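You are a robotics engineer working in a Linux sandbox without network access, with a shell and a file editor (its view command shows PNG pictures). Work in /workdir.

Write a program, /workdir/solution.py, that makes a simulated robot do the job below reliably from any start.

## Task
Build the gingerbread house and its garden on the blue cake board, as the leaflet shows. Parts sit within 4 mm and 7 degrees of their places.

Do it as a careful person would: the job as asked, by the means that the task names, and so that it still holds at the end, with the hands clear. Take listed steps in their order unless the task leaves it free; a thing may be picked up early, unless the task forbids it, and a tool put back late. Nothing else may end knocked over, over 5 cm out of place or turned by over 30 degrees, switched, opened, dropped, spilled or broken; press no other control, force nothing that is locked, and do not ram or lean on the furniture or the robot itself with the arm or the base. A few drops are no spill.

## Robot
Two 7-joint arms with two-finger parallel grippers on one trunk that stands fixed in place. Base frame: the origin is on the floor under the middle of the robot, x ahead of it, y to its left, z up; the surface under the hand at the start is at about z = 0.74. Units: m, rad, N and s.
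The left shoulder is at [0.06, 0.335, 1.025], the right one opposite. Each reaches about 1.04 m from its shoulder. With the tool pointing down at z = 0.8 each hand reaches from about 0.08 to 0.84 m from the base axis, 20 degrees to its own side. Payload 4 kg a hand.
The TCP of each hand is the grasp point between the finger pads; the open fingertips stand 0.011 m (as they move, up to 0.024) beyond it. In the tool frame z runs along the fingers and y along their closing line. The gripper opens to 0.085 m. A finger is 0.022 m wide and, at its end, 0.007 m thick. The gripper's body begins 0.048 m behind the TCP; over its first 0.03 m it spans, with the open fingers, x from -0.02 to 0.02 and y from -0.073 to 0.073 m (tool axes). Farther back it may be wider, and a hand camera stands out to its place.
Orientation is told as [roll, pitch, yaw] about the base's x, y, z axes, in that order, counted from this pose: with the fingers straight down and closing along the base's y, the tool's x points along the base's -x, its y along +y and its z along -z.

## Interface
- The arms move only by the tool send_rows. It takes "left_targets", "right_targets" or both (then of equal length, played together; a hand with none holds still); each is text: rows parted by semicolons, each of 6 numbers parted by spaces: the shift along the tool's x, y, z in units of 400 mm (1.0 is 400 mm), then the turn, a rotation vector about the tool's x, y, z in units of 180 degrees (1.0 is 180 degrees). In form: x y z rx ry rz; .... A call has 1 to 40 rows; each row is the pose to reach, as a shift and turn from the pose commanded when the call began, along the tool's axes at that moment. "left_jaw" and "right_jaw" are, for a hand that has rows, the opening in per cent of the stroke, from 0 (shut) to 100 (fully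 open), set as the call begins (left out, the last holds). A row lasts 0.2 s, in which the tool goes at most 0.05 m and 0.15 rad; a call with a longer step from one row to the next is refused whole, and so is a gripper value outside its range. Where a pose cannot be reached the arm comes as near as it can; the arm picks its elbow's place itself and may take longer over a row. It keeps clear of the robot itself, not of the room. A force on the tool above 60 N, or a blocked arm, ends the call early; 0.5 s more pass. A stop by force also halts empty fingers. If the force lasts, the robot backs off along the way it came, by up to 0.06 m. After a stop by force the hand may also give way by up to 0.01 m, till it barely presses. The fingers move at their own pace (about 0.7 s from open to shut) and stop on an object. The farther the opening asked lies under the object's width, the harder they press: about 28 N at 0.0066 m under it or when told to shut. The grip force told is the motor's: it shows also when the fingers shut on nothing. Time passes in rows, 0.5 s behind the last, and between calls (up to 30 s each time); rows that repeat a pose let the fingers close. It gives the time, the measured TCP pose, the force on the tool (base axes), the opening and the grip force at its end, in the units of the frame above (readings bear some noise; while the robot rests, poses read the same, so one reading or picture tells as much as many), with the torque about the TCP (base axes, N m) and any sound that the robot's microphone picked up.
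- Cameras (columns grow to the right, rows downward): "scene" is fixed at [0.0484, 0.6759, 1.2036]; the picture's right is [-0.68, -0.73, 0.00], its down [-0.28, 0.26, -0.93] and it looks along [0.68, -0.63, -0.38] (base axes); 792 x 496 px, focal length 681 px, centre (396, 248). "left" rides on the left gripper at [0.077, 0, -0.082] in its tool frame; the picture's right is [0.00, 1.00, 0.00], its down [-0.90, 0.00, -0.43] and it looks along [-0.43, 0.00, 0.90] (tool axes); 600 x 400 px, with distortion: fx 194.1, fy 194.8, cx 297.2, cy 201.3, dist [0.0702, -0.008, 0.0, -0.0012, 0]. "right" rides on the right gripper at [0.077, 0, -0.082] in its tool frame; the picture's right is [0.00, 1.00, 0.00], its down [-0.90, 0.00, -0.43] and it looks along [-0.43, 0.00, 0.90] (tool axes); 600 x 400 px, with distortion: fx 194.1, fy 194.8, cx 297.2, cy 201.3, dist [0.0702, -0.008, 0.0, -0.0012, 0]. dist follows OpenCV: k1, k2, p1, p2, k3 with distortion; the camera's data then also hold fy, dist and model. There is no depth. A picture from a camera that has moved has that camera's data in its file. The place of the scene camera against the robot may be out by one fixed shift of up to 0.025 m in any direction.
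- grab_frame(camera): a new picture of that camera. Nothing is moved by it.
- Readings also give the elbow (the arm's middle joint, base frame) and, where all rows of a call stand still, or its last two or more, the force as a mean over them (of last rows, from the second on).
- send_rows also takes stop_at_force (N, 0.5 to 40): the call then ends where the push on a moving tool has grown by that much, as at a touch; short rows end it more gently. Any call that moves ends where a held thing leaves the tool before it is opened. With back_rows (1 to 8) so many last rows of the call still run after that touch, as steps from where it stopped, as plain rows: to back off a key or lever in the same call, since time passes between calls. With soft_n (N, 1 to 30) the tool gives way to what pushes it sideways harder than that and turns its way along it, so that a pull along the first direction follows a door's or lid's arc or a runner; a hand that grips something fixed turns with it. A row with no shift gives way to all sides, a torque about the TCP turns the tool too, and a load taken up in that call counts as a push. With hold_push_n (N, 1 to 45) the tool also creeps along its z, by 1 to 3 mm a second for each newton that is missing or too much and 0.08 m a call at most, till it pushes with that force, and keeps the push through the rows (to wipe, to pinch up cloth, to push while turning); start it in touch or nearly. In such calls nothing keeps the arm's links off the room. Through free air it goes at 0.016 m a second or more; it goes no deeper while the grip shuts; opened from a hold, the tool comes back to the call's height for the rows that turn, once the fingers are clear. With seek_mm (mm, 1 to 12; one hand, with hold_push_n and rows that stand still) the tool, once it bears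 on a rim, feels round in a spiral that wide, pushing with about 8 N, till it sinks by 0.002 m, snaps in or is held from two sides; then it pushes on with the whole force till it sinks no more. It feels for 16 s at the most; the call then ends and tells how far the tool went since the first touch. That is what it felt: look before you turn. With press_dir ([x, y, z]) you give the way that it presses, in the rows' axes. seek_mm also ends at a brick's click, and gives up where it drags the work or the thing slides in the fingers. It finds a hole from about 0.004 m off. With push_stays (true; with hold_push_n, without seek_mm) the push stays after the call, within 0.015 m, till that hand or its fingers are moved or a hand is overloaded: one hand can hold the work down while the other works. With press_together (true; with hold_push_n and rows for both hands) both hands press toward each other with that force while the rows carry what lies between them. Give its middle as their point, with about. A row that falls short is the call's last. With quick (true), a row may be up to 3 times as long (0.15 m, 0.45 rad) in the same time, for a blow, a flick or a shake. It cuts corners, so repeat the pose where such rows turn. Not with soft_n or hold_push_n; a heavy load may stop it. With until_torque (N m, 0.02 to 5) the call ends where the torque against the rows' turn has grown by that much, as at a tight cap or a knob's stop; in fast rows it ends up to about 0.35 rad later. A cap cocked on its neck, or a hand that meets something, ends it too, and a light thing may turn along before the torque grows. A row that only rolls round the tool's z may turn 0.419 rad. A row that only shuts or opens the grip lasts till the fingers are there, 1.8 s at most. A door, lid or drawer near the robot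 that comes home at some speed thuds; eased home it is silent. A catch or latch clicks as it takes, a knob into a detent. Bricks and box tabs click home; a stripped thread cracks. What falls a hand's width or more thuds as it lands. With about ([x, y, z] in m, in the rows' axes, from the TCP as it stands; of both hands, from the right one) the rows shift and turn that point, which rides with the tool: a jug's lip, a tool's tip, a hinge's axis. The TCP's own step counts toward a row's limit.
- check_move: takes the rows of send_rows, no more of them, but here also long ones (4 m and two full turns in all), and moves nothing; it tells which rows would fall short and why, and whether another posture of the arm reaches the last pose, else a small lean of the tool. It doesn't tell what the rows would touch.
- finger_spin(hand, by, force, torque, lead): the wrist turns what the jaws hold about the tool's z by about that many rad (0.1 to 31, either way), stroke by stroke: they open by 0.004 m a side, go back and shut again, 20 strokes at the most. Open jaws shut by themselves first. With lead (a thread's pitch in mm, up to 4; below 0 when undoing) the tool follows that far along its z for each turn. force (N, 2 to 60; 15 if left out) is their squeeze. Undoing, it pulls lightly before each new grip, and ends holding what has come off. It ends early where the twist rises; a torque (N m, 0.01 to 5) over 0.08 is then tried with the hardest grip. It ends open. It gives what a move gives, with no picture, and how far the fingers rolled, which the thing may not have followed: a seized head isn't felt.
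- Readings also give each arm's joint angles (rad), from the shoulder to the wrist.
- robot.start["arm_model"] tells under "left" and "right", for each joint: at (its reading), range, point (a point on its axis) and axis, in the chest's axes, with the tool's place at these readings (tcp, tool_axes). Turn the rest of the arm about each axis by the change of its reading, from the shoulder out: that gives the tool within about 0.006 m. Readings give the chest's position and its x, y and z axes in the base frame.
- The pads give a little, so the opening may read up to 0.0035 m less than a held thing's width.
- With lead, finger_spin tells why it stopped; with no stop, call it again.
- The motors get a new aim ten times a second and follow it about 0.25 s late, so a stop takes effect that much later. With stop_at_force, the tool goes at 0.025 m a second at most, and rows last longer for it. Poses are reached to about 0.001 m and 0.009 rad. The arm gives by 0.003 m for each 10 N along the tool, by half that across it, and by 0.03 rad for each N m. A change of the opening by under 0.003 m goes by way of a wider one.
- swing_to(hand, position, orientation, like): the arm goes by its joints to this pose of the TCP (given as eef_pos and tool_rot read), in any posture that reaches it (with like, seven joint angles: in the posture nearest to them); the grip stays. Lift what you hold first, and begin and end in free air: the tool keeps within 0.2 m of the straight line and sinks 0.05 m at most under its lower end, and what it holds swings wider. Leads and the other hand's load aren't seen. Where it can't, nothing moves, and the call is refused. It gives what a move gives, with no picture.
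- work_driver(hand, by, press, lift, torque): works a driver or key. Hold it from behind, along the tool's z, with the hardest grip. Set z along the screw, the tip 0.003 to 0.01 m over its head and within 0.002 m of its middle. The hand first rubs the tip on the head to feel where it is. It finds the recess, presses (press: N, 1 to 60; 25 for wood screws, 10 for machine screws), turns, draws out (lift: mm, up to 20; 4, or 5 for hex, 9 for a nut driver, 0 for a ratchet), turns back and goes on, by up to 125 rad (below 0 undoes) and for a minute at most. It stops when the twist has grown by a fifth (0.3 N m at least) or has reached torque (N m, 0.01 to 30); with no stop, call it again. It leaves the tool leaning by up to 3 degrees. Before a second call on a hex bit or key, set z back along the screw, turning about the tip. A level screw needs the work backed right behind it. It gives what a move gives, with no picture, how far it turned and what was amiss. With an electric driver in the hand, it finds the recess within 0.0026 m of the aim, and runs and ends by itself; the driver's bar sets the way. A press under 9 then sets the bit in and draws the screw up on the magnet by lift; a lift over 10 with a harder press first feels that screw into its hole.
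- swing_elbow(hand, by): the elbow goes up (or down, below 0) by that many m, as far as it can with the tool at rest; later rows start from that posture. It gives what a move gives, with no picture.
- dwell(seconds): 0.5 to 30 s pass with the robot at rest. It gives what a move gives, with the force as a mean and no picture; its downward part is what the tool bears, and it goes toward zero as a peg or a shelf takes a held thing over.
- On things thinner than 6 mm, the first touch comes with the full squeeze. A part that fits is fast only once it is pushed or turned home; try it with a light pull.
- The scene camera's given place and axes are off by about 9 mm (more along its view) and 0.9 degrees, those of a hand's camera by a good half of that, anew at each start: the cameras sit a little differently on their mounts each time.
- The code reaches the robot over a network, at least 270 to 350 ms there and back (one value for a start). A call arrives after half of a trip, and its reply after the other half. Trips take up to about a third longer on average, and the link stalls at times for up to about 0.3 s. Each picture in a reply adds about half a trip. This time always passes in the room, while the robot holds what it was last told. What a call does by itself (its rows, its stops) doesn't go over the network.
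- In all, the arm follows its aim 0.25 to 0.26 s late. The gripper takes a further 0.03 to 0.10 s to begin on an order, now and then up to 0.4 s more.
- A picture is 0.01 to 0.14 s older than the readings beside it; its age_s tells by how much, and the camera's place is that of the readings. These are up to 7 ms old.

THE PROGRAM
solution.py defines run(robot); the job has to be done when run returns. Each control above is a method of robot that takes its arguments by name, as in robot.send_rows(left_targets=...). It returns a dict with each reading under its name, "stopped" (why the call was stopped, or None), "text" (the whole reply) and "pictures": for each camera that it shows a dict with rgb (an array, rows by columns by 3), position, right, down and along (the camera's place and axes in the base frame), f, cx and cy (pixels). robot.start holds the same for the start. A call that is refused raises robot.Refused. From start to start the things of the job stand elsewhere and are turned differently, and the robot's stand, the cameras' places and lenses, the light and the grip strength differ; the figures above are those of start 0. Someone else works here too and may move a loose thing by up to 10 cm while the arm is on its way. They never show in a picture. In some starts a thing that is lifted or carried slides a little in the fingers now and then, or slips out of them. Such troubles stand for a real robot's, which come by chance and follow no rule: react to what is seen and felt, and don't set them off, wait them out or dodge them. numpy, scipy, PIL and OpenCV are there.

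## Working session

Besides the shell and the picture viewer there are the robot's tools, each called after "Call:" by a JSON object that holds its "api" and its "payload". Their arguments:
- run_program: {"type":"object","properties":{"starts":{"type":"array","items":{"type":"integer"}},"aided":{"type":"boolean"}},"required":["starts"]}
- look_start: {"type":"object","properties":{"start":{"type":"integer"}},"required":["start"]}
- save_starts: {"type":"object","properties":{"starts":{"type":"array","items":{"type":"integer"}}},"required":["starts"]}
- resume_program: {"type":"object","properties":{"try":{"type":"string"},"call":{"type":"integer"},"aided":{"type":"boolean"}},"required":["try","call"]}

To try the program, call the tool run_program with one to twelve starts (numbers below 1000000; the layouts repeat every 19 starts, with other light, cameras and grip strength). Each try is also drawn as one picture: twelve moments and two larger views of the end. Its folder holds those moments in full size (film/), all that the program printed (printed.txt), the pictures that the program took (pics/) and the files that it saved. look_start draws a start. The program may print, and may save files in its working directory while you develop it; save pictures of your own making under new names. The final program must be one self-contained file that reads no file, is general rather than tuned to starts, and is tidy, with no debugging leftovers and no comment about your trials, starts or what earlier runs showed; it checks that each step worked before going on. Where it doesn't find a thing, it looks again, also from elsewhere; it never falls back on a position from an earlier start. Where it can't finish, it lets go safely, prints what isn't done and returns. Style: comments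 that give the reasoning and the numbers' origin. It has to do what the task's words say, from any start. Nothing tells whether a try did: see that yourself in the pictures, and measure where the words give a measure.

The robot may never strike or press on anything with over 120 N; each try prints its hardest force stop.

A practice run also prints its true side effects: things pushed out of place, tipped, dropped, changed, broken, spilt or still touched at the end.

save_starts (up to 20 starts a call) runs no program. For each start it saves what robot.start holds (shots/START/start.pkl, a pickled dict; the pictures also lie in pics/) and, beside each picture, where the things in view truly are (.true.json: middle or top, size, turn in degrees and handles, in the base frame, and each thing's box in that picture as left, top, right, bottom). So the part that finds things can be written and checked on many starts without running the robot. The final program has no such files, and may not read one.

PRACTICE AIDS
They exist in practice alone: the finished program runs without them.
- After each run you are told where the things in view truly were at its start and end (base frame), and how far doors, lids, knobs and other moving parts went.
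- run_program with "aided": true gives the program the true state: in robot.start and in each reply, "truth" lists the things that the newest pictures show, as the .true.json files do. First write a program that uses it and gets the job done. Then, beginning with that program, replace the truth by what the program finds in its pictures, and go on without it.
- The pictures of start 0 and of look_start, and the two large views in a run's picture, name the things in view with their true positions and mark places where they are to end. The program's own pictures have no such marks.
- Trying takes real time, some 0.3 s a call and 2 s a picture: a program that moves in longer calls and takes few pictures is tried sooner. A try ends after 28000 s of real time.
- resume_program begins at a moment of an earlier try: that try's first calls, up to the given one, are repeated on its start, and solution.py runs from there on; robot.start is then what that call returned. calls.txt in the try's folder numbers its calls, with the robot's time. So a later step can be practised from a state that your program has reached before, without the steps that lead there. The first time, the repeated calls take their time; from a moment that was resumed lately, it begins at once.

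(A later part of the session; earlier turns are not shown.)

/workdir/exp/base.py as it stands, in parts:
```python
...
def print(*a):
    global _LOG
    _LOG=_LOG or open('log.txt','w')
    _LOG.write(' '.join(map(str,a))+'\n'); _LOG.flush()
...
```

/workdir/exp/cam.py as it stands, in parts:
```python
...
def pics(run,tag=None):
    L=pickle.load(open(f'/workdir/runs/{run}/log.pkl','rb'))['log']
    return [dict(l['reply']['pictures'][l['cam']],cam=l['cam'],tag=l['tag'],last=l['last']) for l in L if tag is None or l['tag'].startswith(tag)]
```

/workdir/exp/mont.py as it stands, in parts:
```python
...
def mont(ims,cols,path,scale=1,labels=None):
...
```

View /workdir/tmp/a.png

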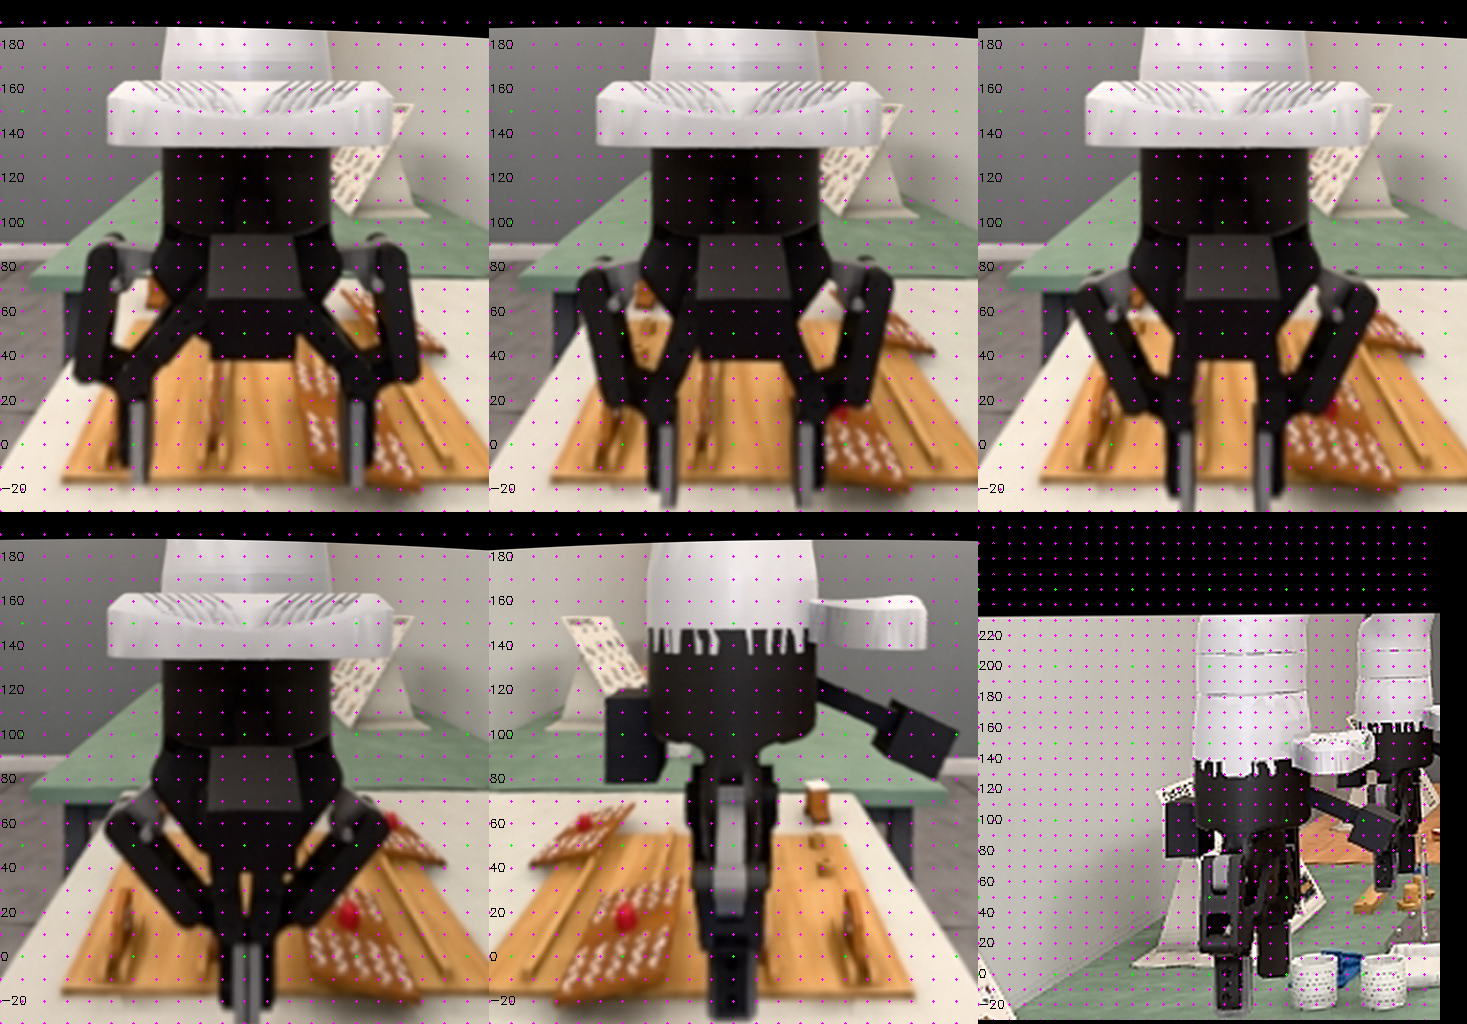

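```bash
cd /workdir && ls -la && ls exp runs shots tmp
```

```text
total 44
drwxr-xr-x  8 agent agent 4096 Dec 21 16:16 .
drwxr-xr-x 22 root  root  4096 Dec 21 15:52 ..
drwxr-xr-x  2 agent agent 4096 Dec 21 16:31 exp
drwxr-xr-x  2 agent agent 4096 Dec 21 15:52 pics
drwxr-xr-x 10 agent agent 4096 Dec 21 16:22 runs
drwxr-xr-x 21 agent agent 4096 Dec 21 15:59 shots
-rw-r--r--  1 agent agent 5145 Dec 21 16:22 solution.py
drwxr-xr-x  3 agent agent 4096 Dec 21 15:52 start0
drwxr-xr-x  2 agent agent 4096 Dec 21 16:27 tmp
exp:
base.py
cam.py
e1.py
e2.py
e3.py
e4.py
fb2.py
fb3.py
fb4.py
fb5.py
fitboard.py
kin.py
mont.py
o1.py
o2.py
o3.py
t1.py

runs:
002_start1
003_start4
004_start4
005_start1
005_start13
005_start17
006_start13
006_start4

shots:
0
1
10
11
12
13
14
15
16
17
18
2
3
4
5
6
7
8
9

tmp:
a.png
b.png
b4.pkl
b4b.pkl
he.pkl
leaf.png
sc0.png
sc1.png
sc2.png
sc3.png
sc4.png
```

```bash
cd /workdir && cat exp/base.py exp/cam.py exp/mont.py exp/fitboard.py exp/kin.py exp/e4.py
```

```text
import numpy as np, pickle, time
_LOG=None
def print(*a):
    global _LOG
    _LOG=_LOG or open('log.txt','w')
    _LOG.write(' '.join(map(str,a))+'\n'); _LOG.flush()
from scipy.spatial.transform import Rotation as Rot
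R0=np.diag([-1.,1.,-1.])
def rpy(r,p,y): return Rot.from_euler('xyz',[r,p,y]).as_matrix()@R0
def D(*a): return rpy(*np.radians(a))
class Bot:
    def __init__(s,robot):
        s.r=robot; s.last=robot.start; s.cmd={}; s.log=[]; s.n=0
        for h in('left','right'): s.cmd[h]=s.pose(h)
    def pose(s,h): return np.array(s.last[h+'_eef_pos']),rpy(*s.last[h+'_tool_rot'])
    def go(s,h,p,R,jaw=None,step=0.04,rstep=0.12,hold=0,**kw):
        p0,Ra=s.cmd[h]; p=np.array(p,float)
        d=Ra.T@(p-p0); w=Rot.from_matrix(Ra.T@R).as_rotvec()
        n=max(1,int(np.ceil(max(np.linalg.norm(d)/step,np.linalg.norm(w)/rstep))))
        if n>38:
            s.go(h,p0+Ra@d/2,Ra@Rot.from_rotvec(w/2).as_matrix(),jaw,step,rstep); return s.go(h,p,R,jaw,step,rstep,hold,**kw)
        rows=[np.r_[d*k/n/0.4,w*k/n/np.pi] for k in list(range(1,n+1))+[n]*hold]
        a={h+'_targets':';'.join(' '.join('%.6f'%v for v in r) for r in rows)}
        if jaw is not None: a[h+'_jaw']=jaw
        t=time.time()
        s.last=s.r.send_rows(**a,**kw)
        pm,Rm=s.pose(h)
        e=np.linalg.norm(pm-p); er=Rot.from_matrix(R.T@Rm).magnitude()
        print('go',h,p.round(4),'err',((pm-p)*1000).round(1),round(er,4),'stop',s.last['stopped'],'pics',list(s.last.get('pictures',{})),'t',s.last['time'],'real %.1f'%(time.time()-t),'q',s.last[h+'_joint angles'],'F',s.last[h+'_ft_force'],'w',s.last[h+'_width'])
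        s.cmd[h]=(p,R) if e<0.004 and er<0.03 and not s.last['stopped'] else (pm,Rm)
        return s.last
    def snap(s,cam,tag=''):
        t=time.time()
        r=s.r.grab_frame(camera=cam)
        s.log.append(dict(tag=tag,cam=cam,reply=r,last=s.last))
        print('snap',len(s.log)-1,cam,tag,'real %.1f'%(time.time()-t))
        return r
    def save(s): pickle.dump(dict(start=s.r.start,log=s.log),open('log.pkl','wb'))
def to_rpy(R): return Rot.from_matrix(R@R0.T).as_euler('xyz')
def swing(b,h,p,R,like=None):
    a=dict(like=list(like)) if like is not None else {}
    b.last=b.r.swing_to(hand=h,position=list(map(float,p)),orientation=list(map(float,to_rpy(R))),**a)
    b.cmd[h]=b.pose(h); print('swing',h,b.cmd[h][0],b.last[h+'_joint angles'],b.last['stopped'],b.last['time'])
def axes(z,x):
    z=np.array(z,float); z/=np.linalg.norm(z); x=np.array(x,float); x-=z*(x@z); x/=np.linalg.norm(x)
    return np.c_[x,np.cross(z,x),z]
def lookfrom(cam,R): return np.array(cam)-R@np.array([0.077,0,-0.082])
import numpy as np, cv2, pickle
def K(p): return np.array([[p['f'],0,p['cx']],[0,p.get('fy',p['f']),p['cy']],[0,0,1.]])
def Rc(p): return np.array([p['right'],p['down'],p['along']]).T
def ray(p,uv):
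    n=cv2.undistortPointsIter(np.array(uv,float).reshape(-1,1,2),K(p),np.array(p.get('dist',np.zeros(5)),float),None,None,(3,50,1e-9)).reshape(-1,2)
    d=np.c_[n,np.ones(len(n))]@Rc(p).T
    return d
def onz(p,uv,z):
    d=ray(p,uv); o=np.array(p['position']); return o+d*((z-o[2])/d[:,2])[:,None]
from scipy.spatial.transform import Rotation as Rot
def proj(p,X,he=np.zeros(6)):
    R=Rc(p); o=np.array(p['position'])+R@he[:3]; R=R@Rot.from_rotvec(he[3:]).as_matrix()
    c=(X-o)@R; x=c[...,0]/c[...,2]; y=c[...,1]/c[...,2]; r2=x*x+y*y
    k1,k2,p1,p2,k3=p.get('dist',np.zeros(5)); g=1+k1*r2+k2*r2**2
    return np.stack([p['f']*(x*g+2*p1*x*y+p2*(r2+2*x*x))+p['cx'],p.get('fy',p['f'])*(y*g+p1*(r2+2*y*y)+2*p2*x*y)+p['cy']],-1)
def ortho(p,o,u,v,ur,vr,res,he=np.zeros(6)):
    U,V=np.meshgrid(np.arange(*ur,res),np.arange(vr[1],vr[0],-res))
    uv=proj(p,np.array(o)+U[...,None]*np.array(u)+V[...,None]*np.array(v),he).astype(np.float32)
    return cv2.remap(p['rgb'],uv[...,0],uv[...,1],cv2.INTER_CUBIC)
def grid(im,ur,vr,res,step=0.01):
    im=im.copy()
    for a in np.arange(np.ceil(ur[0]/step-1e-6),ur[1]/step):
        x=int(round((a*step-ur[0])/res)); 
        for b in np.arange(np.ceil(vr[0]/step-1e-6),vr[1]/step):
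            y=int(round((vr[1]-b*step)/res)); cv2.circle(im,(x,y),1,(255,0,255) if (a%5 or b%5) else (0,255,0),-1)
        if a%2==0: cv2.putText(im,'%d'%round(a*step*1000),(x-10,12),0,0.4,(0,0,0),1)
    for b in np.arange(np.ceil(vr[0]/step-1e-6),vr[1]/step):
        if b%2==0: cv2.putText(im,'%d'%round(b*step*1000),(0,int((vr[1]-b*step)/res)+4),0,0.4,(0,0,0),1)
    return im
def pics(run,tag=None):
    L=pickle.load(open(f'/workdir/runs/{run}/log.pkl','rb'))['log']
    return [dict(l['reply']['pictures'][l['cam']],cam=l['cam'],tag=l['tag'],last=l['last']) for l in L if tag is None or l['tag'].startswith(tag)]
import sys,pickle,numpy as np,cv2
def mont(ims,cols,path,scale=1,labels=None):
    ims=[cv2.resize(np.ascontiguousarray(i),None,fx=scale,fy=scale,interpolation=cv2.INTER_CUBIC if scale>=1 else cv2.INTER_AREA) for i in ims]
    h=max(i.shape[0] for i in ims); w=max(i.shape[1] for i in ims); rows=-(-len(ims)//cols)
    o=np.zeros((rows*h,cols*w,3),np.uint8)
    for k,i in enumerate(ims):
        i=i.copy()
        if labels: cv2.putText(i,str(labels[k]),(4,14),0,0.5,(255,0,255),1)
        o[k//cols*h:k//cols*h+i.shape[0],k%cols*w:k%cols*w+i.shape[1]]=i
    cv2.imwrite(path,o[...,::-1])
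import sys; sys.path.insert(0,'/workdir/exp')
from cam import *
from scipy.optimize import least_squares
def contour(p):
    im=cv2.GaussianBlur(p['rgb'].astype(np.float32),(0,0),0.6)
    Dm=im[...,2]-im[...,0]
    blue=(Dm>0.15*(im[...,2]+im[...,0]))&(Dm>25)
    n,lab,st,_=cv2.connectedComponentsWithStats(blue.astype(np.uint8)); keep=st[:,4]>600; keep[0]=0
    near=cv2.dilate(keep[lab].astype(np.uint8),np.ones((5,5)))>0
    hi=cv2.blur(cv2.dilate(Dm,np.ones((5,5))),(3,3)); lo=cv2.blur(cv2.erode(Dm,np.ones((5,5))),(3,3))
    S=Dm-(hi+np.maximum(lo,-15))/2
    dark=cv2.dilate((im.max(2)<60).astype(np.uint8),np.ones((9,9)))>0
    ok=near&~dark&(hi-lo>35)&(lo<0.35*hi)
    pts=[]
    y,x=np.nonzero((S[:,:-1]*S[:,1:]<0)&ok[:,:-1]); pts.append(np.c_[x+S[y,x]/(S[y,x]-S[y,x+1]),y])
    y,x=np.nonzero((S[:-1]*S[1:]<0)&ok[:-1]); pts.append(np.c_[x,y+S[y,x]/(S[y,x]-S[y+1,x])])
    return np.vstack(pts)
G=dict(L=145,W=95,rc=12,wu=36,wg=6.8,wv0=-10,wv1=52,sv0=-42,sv1=84,sl=2.7,r=2.8,z0=3,z1=7.5,zs=5,fv=-83,fg=6.8,f0=52,f1=126,fs0=46,fs1=133,g1=16,gs=23,tu=107,tv=26,t0=12,t1=25,ts=31,ru=82,rv=-38,rr=8,rz=15,tg=6.8,rq=2.8)
def caps(g):
    C=[]
    def rail(a,b,z1,r):
        for z in (g['z0'],z1): C.append([*a,z,*b,z,r])
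    for s in (-1,1):
        for e in (-1,1):
            rail((s*g['wu']+e*g['wg'],g['wv0']),(s*g['wu']+e*g['wg'],g['wv1']),g['z1'],g['r'])
            rail((s*g['f0'],g['fv']+e*g['fg']),(s*g['f1'],g['fv']+e*g['fg']),g['z1'],g['r'])
            for k in (-1,1): rail((s*g['tu']+k*g['t0'],g['tv']+e*g['tg']),(s*g['tu']+k*g['t1'],g['tv']+e*g['tg']),g['z1'],g['r'])
            rail((s*g['tu']+e*g['ts'],g['tv']-g['sl']),(s*g['tu']+e*g['ts'],g['tv']+g['sl']),g['zs'],g['rq'])
        rail((-g['g1'],g['fv']+s*g['fg']),(g['g1'],g['fv']+s*g['fg']),g['z1'],g['r'])
        for v in ('sv0','sv1'): rail((s*g['wu']-g['sl'],g[v]),(s*g['wu']+g['sl'],g[v]),g['zs'],g['rq'])
        for u in ('fs0','fs1','gs'): rail((s*g[u],g['fv']-g['sl']),(s*g[u],g['fv']+g['sl']),g['zs'],g['rq'])
    return np.array(C)
def segd(o,d,a,b):
    e=b-a; w=a-o
    e=e-d*(e*d).sum(-1,keepdims=True); w=w-d*(w*d).sum(-1,keepdims=True)
    t=np.clip(-(w*e).sum(-1)/((e*e).sum(-1)+1e-9),0,1)
    return np.linalg.norm(w+e*t[...,None],axis=-1)
def rays(p,n,he,bp):
    R=Rc(p); o=np.array(p['position'])*1000+R@he[:3]; R=R@Rot.from_rotvec(he[3:]/1000).as_matrix()
    Rb=Rot.from_rotvec([bp[3]/1000,bp[4]/1000,0]).as_matrix()@Rot.from_rotvec([0,0,bp[5]/1000]).as_matrix()
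    return (o-bp[:3])@Rb, n@R.T@Rb
def allres(o,d,g,idx=None):
    C=caps(g); h=o-d*(o[2]/d[:,2])[:,None]
    q=np.abs(h[:,:2])-[g['L']-g['rc'],g['W']-g['rc']]
    out=np.linalg.norm(np.maximum(q,0),axis=1)+np.minimum(q.max(1),0)-g['rc']
    rng=np.linalg.norm(h-o,axis=1); out=out*np.abs(d[:,2])**.5
    a=h[:,:2]-[0,0]; a=np.c_[np.abs(a[:,0]),a[:,1]]; sg=np.sign(h[:,0])
    A=np.c_[sg*g['ru'],np.full(len(d),g['rv'])]-h[:,:2]; e=d[:,:2]/d[:,2:]*g['rz']
    t=np.clip((A*e).sum(1)/(e*e).sum(1),0,1); ring=(np.linalg.norm(A-e*t[:,None],axis=1)-g['rr'])*np.abs(d[:,2])**.5
    if idx is None:
        r=segd(o,d[:,None],C[None,:,:3],C[None,:,3:6])-C[:,6]; r=np.c_[r,ring]; idx=r.argmin(1); rm=r.min(1)
        idx[np.abs(out)<np.abs(rm)]=-1
    j=np.clip(idx,0,len(C)-1); r=segd(o,d,C[j,:3],C[j,3:6])-C[j,6]
    return np.where(idx<0,out,np.where(idx==len(C),ring,r))/rng*194,idx
def fit(P,bp,free,G=G,hes=None,nmax=700,sched=(8,5,3,2,1,.7,.5,.5,.5)):
    rs=np.random.default_rng(0); N=[]
    for p in P:
        c=contour(p); c=c[rs.permutation(len(c))[:nmax]]; n=ray(p,c)@Rc(p); N.append(n/np.linalg.norm(n,axis=1)[:,None])
    x=np.r_[np.zeros(12) if hes is None else hes,bp,[G[k] for k in free]]
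    def un(x): return dict(G,**dict(zip(free,x[18:])))
    def he(x,p): return x[:6] if p['cam']=='left' else x[6:12]
    for sc in sched:
        I=[allres(*rays(p,n,he(x,p),x[12:18]),un(x)) for p,n in zip(P,N)]
        K_=[np.abs(r)<3*sc for r,_ in I]
        def f(x):
            g=un(x); return np.concatenate([allres(*rays(p,n[k],he(x,p),x[12:18]),g,i[k])[0] for p,n,(_,i),k in zip(P,N,I,K_)]+[x[:12]/np.tile([50,50,50,100,100,100],2),x[15:17]*.1,(x[18:]-[G[k] for k in free])*.5])
        r0=f(x); J=np.array([(f(x+.01*e)-r0)/.01 for e in np.eye(len(x))]).T; r=r0
        for _ in range(4):
            w=1/(1+(r/sc)**2); w[-(14+len(free)):]=1; dx=-np.linalg.solve(J.T@(J*w[:,None]),J.T@(w*r0)); r=r0+J@dx
        x=x+dx
    print('inl',np.mean(np.concatenate(K_)).round(2),'med per view',[np.median(np.abs(r[k])).round(2).item() for (r,_),k in zip(I,K_)])
    print('he',x[:12].round(2),'board',x[12:17].round(2),np.degrees(x[17]/1000).round(2))
    return x,un(x)
if __name__=='__main__':
    P=pics('003_start4','board')+pics('004_start4','board')
    x,g=fit(P,[549,-11,748,0,0,np.radians(-77)*1000],list(G),sched=(8,6,5,4,3,3,2,2,1,1,.7,.5,.5,.5))
    print({k:round(float(v),2) for k,v in g.items()}); pickle.dump((x,g),open('/workdir/tmp/b4.pkl','wb'))
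import numpy as np
from scipy.spatial.transform import Rotation as Rot
def fk(m,q):
    R=np.eye(3); t=np.zeros(3); A=[];Pn=[]
    for a,p,q0,qi in zip(np.array(m['axis']),np.array(m['point']),m['at'],q):
        A.append(R@a); Pn.append(R@p+t)
        Q=Rot.from_rotvec(a/np.linalg.norm(a)*(qi-q0)).as_matrix(); t=t+R@(p-Q@p); R=R@Q
    return R@np.array(m['tcp'])+t+[0,0,1.0248],R@np.array(m['tool_axes']).T,np.array(A),np.array(Pn)+[0,0,1.0248]
def run(robot):
    try: run2(robot)
    finally: B.save()
def run2(robot):
    global B
    b=B=Bot(robot)
    T=robot.start['truth']
    c=np.array([t['centre'] for t in T if 'board' in t['name']][0]); s4=abs(c[0]-0.549)<.002
    for h,sg in (('left',1),('right',-1)):
        o='right' if h=='left' else 'left'
        b.go(o,[0.42,-sg*0.38,1.03],D(0,0,0))
        for R,d in ((D(0,0,sg*90),(0,0,.11)),(D(0,0,sg*180),(-0.03,0,.11)),(D(0,0,0),(0.02,0,.11)),(D(0,-35,0),(0,0,0.08))):
            b.go(h,c+d,R); b.snap(h,'board')
        b.go(h,[0.42,sg*0.38,1.03],D(0,0,0))
    if s4:
        for cam,R in (([0.33,0.33,0.90],D(0,-40,-13)),([0.40,0.41,0.91],D(0,-35,-13)),([0.47,0.28,0.92],D(0,-35,-13)),([0.5,0.42,0.92],D(0,-35,-13))):
            b.go('left',lookfrom(cam,R),R); b.snap('left','rack')
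        b.go('left',[0.42,0.38,1.03],D(0,0,0))
    Rl=axes([0,-0.985,-0.17],[0,-0.17,0.985])
    swing(b,'left',[0.5,0.15,0.93],Rl)
    b.go('left',[0.5,0.05,0.91],Rl)
    if s4: jobs=[('chimney',[0.394,-0.531,0.763+0.023],-74,0.008,45),('lolli',[0.379,-0.137,0.748],None,0,45)]
    else: jobs=[('gate',[0.478,-0.103,0.793],-88,-0.008,30),('fence',[0.548,-0.127,0.784],-88,-0.012,30),('roof',[0.678,-0.125,0.782],-88,-0.012,45)]
    for name,p,yaw,deep,jaw in jobs:
        p=np.array(p)-[0,0,deep]
        if name=='lolli': p=np.array([0.379,-0.137,0.766])+0.02*np.array([np.cos(np.radians(-27)),np.sin(np.radians(-27)),0])*-1; yaw=-27
        R=D(0,0,yaw)
        b.go('right',[p[0],p[1],0.95],R,jaw=jaw)
        b.go('right',p+[0,0,0.04],R,hold=1); r=b.snap('right','pre '+name); print(r['truth'])
        b.go('right',p,R,step=0.01,stop_at_force=6)
        b.go('right',*b.cmd['right'],jaw=0,hold=5); b.snap('right','grip '+name)
        b.go('right',p+[0,0,0.03],R,step=0.01)
        b.go('right',[p[0],p[1],0.95],R); b.snap('right','held '+name)
        for R2,q in ((D(0,0,0),(0.5,-0.02,0.99)),(D(0,0,-90),(0.5,-0.04,0.99)),(D(0,0,-180),(0.5,-0.02,0.99)),(D(40,0,0),(0.5,-0.04,0.98))):
            b.go('right',q,R2,hold=1); b.snap('left','show '+name)
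        b.go('right',[p[0],p[1],0.95],R)
        b.go('right',p+[0,0,0.02],R,hold=1)
        b.go('right',p-[0,0,0.004],R,step=0.005,stop_at_force=4)
        b.go('right',*b.cmd['right'],jaw=jaw,hold=3)
        b.go('right',[p[0],p[1],0.96],R)
    if s4:
        for yaw,jaws in ((-90,(100,60,30,0)),(0,(0,100))):
            for jaw in jaws:
                b.go('right',[0.5,-0.10,0.85],D(0,0,yaw),jaw=jaw,hold=4); b.snap('left','gripper %d %d'%(yaw,jaw))
```

View /workdir/start0/pics/000_scene.png

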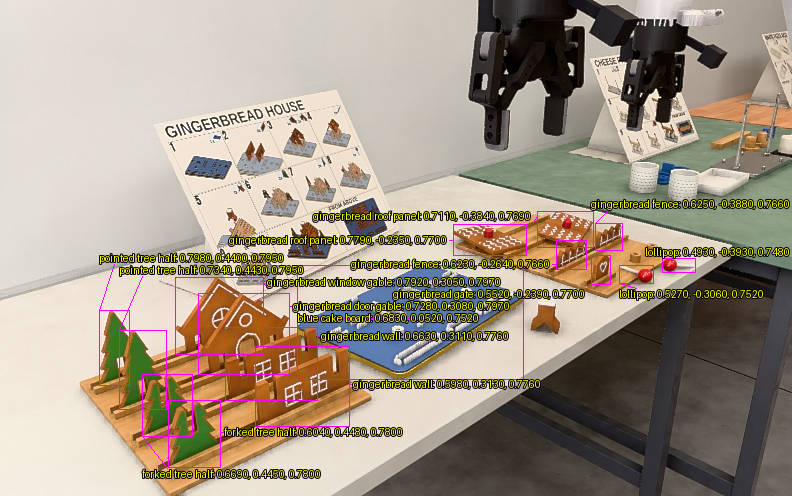

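```bash
cd /workdir && ls shots/4 shots/4/pics runs/006_start4 runs/006_start4/* | head -80; python3 -c "
import pickle
s=pickle.load(open('shots/4/start.pkl','rb'))
print(s.keys())
print(s['arm_model']['left'])
import json
print(open('shots/4/pics/000_scene.true.json').read()[:3000])
"
```

```text
runs/006_start4/calls.txt
runs/006_start4/film.png
runs/006_start4/log.pkl
runs/006_start4/log.txt
runs/006_start4/printed.txt
runs/006_start4/solution.py

runs/006_start4:
calls.txt
film
film.png
log.pkl
log.txt
pics
printed.txt
solution.py

runs/006_start4/film:
00_0s.png
01_16s.png
02_29s.png
03_45s.png
04_59s.png
05_75s.png
06_99s.png
07_113s.png
08_127s.png
09_143s.png
10_160s.png
11_174s.png

runs/006_start4/pics:
000_left.json
000_left.png
000_right.json
000_right.png
000_scene.json
000_scene.png
004_left.json
004_left.png
006_left.json
006_left.png
009_left.json
009_left.png
011_left.json
011_left.png
016_right.json
016_right.png
019_right.json
019_right.png
022_right.json
022_right.png
024_right.json
024_right.png
028_left.json
028_left.png
030_left.json
030_left.png
033_left.json
033_left.png
035_left.json
035_left.png
043_right.json
043_right.png
047_right.json
047_right.png
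050_right.json
050_right.png
053_left.json
053_left.png
055_left.json
055_left.png
058_left.json
058_left.png
061_left.json
061_left.png
071_right.json
071_right.png
075_right.json
075_right.png
dict_keys(['stopped', 'text', 'time', 'left_eef_pos', 'left_tool_rot', 'left_ft_force', 'left_moment', 'left_width', 'left_finger_force', 'left_joint angles', 'left_elbow', 'right_eef_pos', 'right_tool_rot', 'right_ft_force', 'right_moment', 'right_width', 'right_finger_force', 'right_joint angles', 'right_elbow', 'chest position', 'chest axes', 'pictures', 'arm_model'])
{'at': [0.19897, 0.40649, -0.50841, 1.4289, 0.19809, 1.35717, 2.42653], 'range': [[-3.05433, 3.05433], [-2.19911, 2.19911], [-3.05433, 3.05433], [0.03491, 2.53073], [-3.05433, 3.05433], [-2.04204, 2.04204], [-3.05433, 3.05433]], 'point': [[0.06, 0.33, -0.1284], [0.0611, 0.3353, 0.0], [0.1439, 0.3251, 0.1932], [0.2215, 0.3037, 0.3877], [0.3714, 0.1653, 0.3447], [0.4495, 0.0974, 0.3223], [0.4494, 0.0972, 0.1548]], 'axis': [[0.0, 0.0, -1.0], [0.1977, 0.9803, 0.0], [0.3875, -0.0782, 0.9185], [0.611, 0.7679, -0.1924], [0.7382, -0.6405, -0.212], [0.6553, 0.7553, 0.0], [-0.0001, 0.0, -1.0]], 'slides': [False, False, False, False, False, False, False], 'tcp': [0.4494, 0.0972, 0.0128], 'tool_axes': [[-1.0, -0.0004, 0.0001], [-0.0004, 1.0, 0.0], [-0.0001, 0.0, -1.0]]}
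{"time_s": 0.0, "things": [{"name": "blue cake board", "centre": [0.549, -0.011, 0.752], "size": [0.3, 0.2, 0.025], "yaw": -77.0, "tilt": 0, "foot_top_z": [0.74, 0.765], "box": [280, 206, 411, 309]}, {"name": "gingerbread door gable", "centre": [0.543, 0.272, 0.797], "size": [0.126, 0.007, 0.098], "yaw": -103.0, "tilt": 0, "foot_top_z": [0.748, 0.846], "box": [290, 299, 333, 387]}, {"name": "gingerbread window gable", "centre": [0.606, 0.257, 0.797], "size": [0.126, 0.007, 0.098], "yaw": -103.0, "tilt": 0, "foot_top_z": [0.748, 0.846], "box": [241, 291, 289, 377]}, {"name": "gingerbread wall", "centre": [0.416, 0.302, 0.776], "size": [0.12, 0.007, 0.056], "yaw": -103.0, "tilt": 0, "foot_top_z": [0.748, 0.804], "box": [395, 315, 425, 413]}, {"name": "forked tree half", "centre": [0.447, 0.434, 0.78], "size": [0.056, 0.007, 0.064], "yaw": -103.0, "tilt": 0, "foot_top_z": [0.748, 0.812], "box": [368, 414, 389, 485]}, {"name": "pointed tree half", "centre": [0.574, 0.404, 0.795], "size": [0.056, 0.007, 0.094], "yaw": -103.0, "tilt": 0, "foot_top_z": [0.748, 0.842], "box": [253, 374, 281, 457]}, {"name": "gingerbread fence", "centre": [0.48, -0.283, 0.766], "size": [0.08, 0.007, 0.036], "yaw": -90.0, "tilt": 0, "foot_top_z": [0.748, 0.784], "box": [384, 163, 390, 192]}, {"name": "gingerbread roof panel", "centre": [0.584, -0.263, 0.769], "size": [0.075, 0.124, 0.024], "yaw": -179.0, "tilt": 14, "foot_top_z": [0.748, 0.79], "box": [317, 166, 358, 200]}, {"name": "lollipop", "centre": [0.379, -0.137, 0.748], "size": [0.024, 0.024, 0.064], "yaw": -117.0, "tilt": 80, "foot_top_z": [0.729, 0.767], "box": [420, 211, 452, 224]}, {"name": "gingerbread wall", "centre": [0.48, 0.287, 0.776], "size": [0.12, 0.007, 0.056], "yaw": -103.0, "tilt": 0, "foot_top_z": [0.748, 0.804], "box": [341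, 307, 378, 402]}, {"name": "forked tree half", "centre": [0.511, 0.419, 0.78], "size": [0.056, 0.007, 0.064], "yaw": -103.0, "tilt": 0, "foot_top_z": [0.748, 0.812], "box": [309, 401, 334, 471]}, {"name": "pointed tree half", "centre": [0.637, 0.389, 0.795], "size": [0.056, 0.007, 0.094], "yaw": -103.0, "tilt": 0, "foot_top_z": [0.748, 0.842], "box": [198, 363, 231, 444]}, {"name": "gingerbread fence", "centre": [0.48, -0.407, 0.766], "size": [0.08, 0.007, 0.036], "yaw": -90.0, "tilt": 0, "foot_top_z": [0.748, 0.784], "box": [388, 142, 393, 169]}, {"name": "gingerbread roof panel", "centre": [0.675, -0.454, 0.763], "size": [0.075, 0.124, 0.024], "yaw": 171.0, "tilt": 15, "foot_top_z": [0.74, 0.787], "box": [288, 137, 333, 165]}, {"name": "lollipop", "centre": [0.511, -0.547, 0.748], "size": [0.024, 0.024, 0.064], "yaw": 133.0, "tilt": 80, "foot_top_z": [0.729, 0.767], "box": [370, 136, 392, 146]}, {"name": "gingerbread gate", "centre": [0.41, -0.257, 0.77], "size": [0.04, 0.007, 0.045], "yaw": -90.0, "tilt": 0, "foot_top_z": [0.748, 0.793], "box": [418, 169, 423, 194]}]}
```

```bash
cd /workdir && python3 -c "
import sys; sys.path.insert(0,'exp')
from cam import *; from mont import mont
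P=pics('006_start4')
for i,p in enumerate(P): print(i,p['cam'],p['tag'])
mont([p['rgb'] for p in P[0:2]+P[3:4]+P[8:11]],2,'tmp/a.png',1.3)
P=pics('006_start13')
for i,p in enumerate(P): print(i,p['cam'],p['tag'])
"
```

```text
0 left board
1 left board
2 left board
3 left board
4 right board
5 right board
6 right board
7 right board
8 left rack
9 left rack
10 left rack
11 left rack
12 right pre chimney
13 right grip chimney
14 right held chimney
15 left show chimney
16 left show chimney
17 left show chimney
18 left show chimney
19 right pre lolli
20 right grip lolli
21 right held lolli
22 left show lolli
23 left show lolli
24 left show lolli
25 left show lolli
26 left gripper -90 100
27 left gripper -90 60
28 left gripper -90 30
29 left gripper -90 0
30 left gripper 0 0
31 left gripper 0 100
0 left board
1 left board
2 left board
3 left board
4 right board
5 right board
6 right board
7 right board
8 right pre gate
9 right grip gate
10 right held gate
11 left show gate
12 left show gate
13 left show gate
14 left show gate
15 right pre fence
16 right grip fence
17 right held fence
18 left show fence
19 left show fence
20 left show fence
21 left show fence
22 right pre roof
23 right grip roof
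24 right held roof
25 left show roof
26 left show roof
27 left show roof
28 left show roof
```

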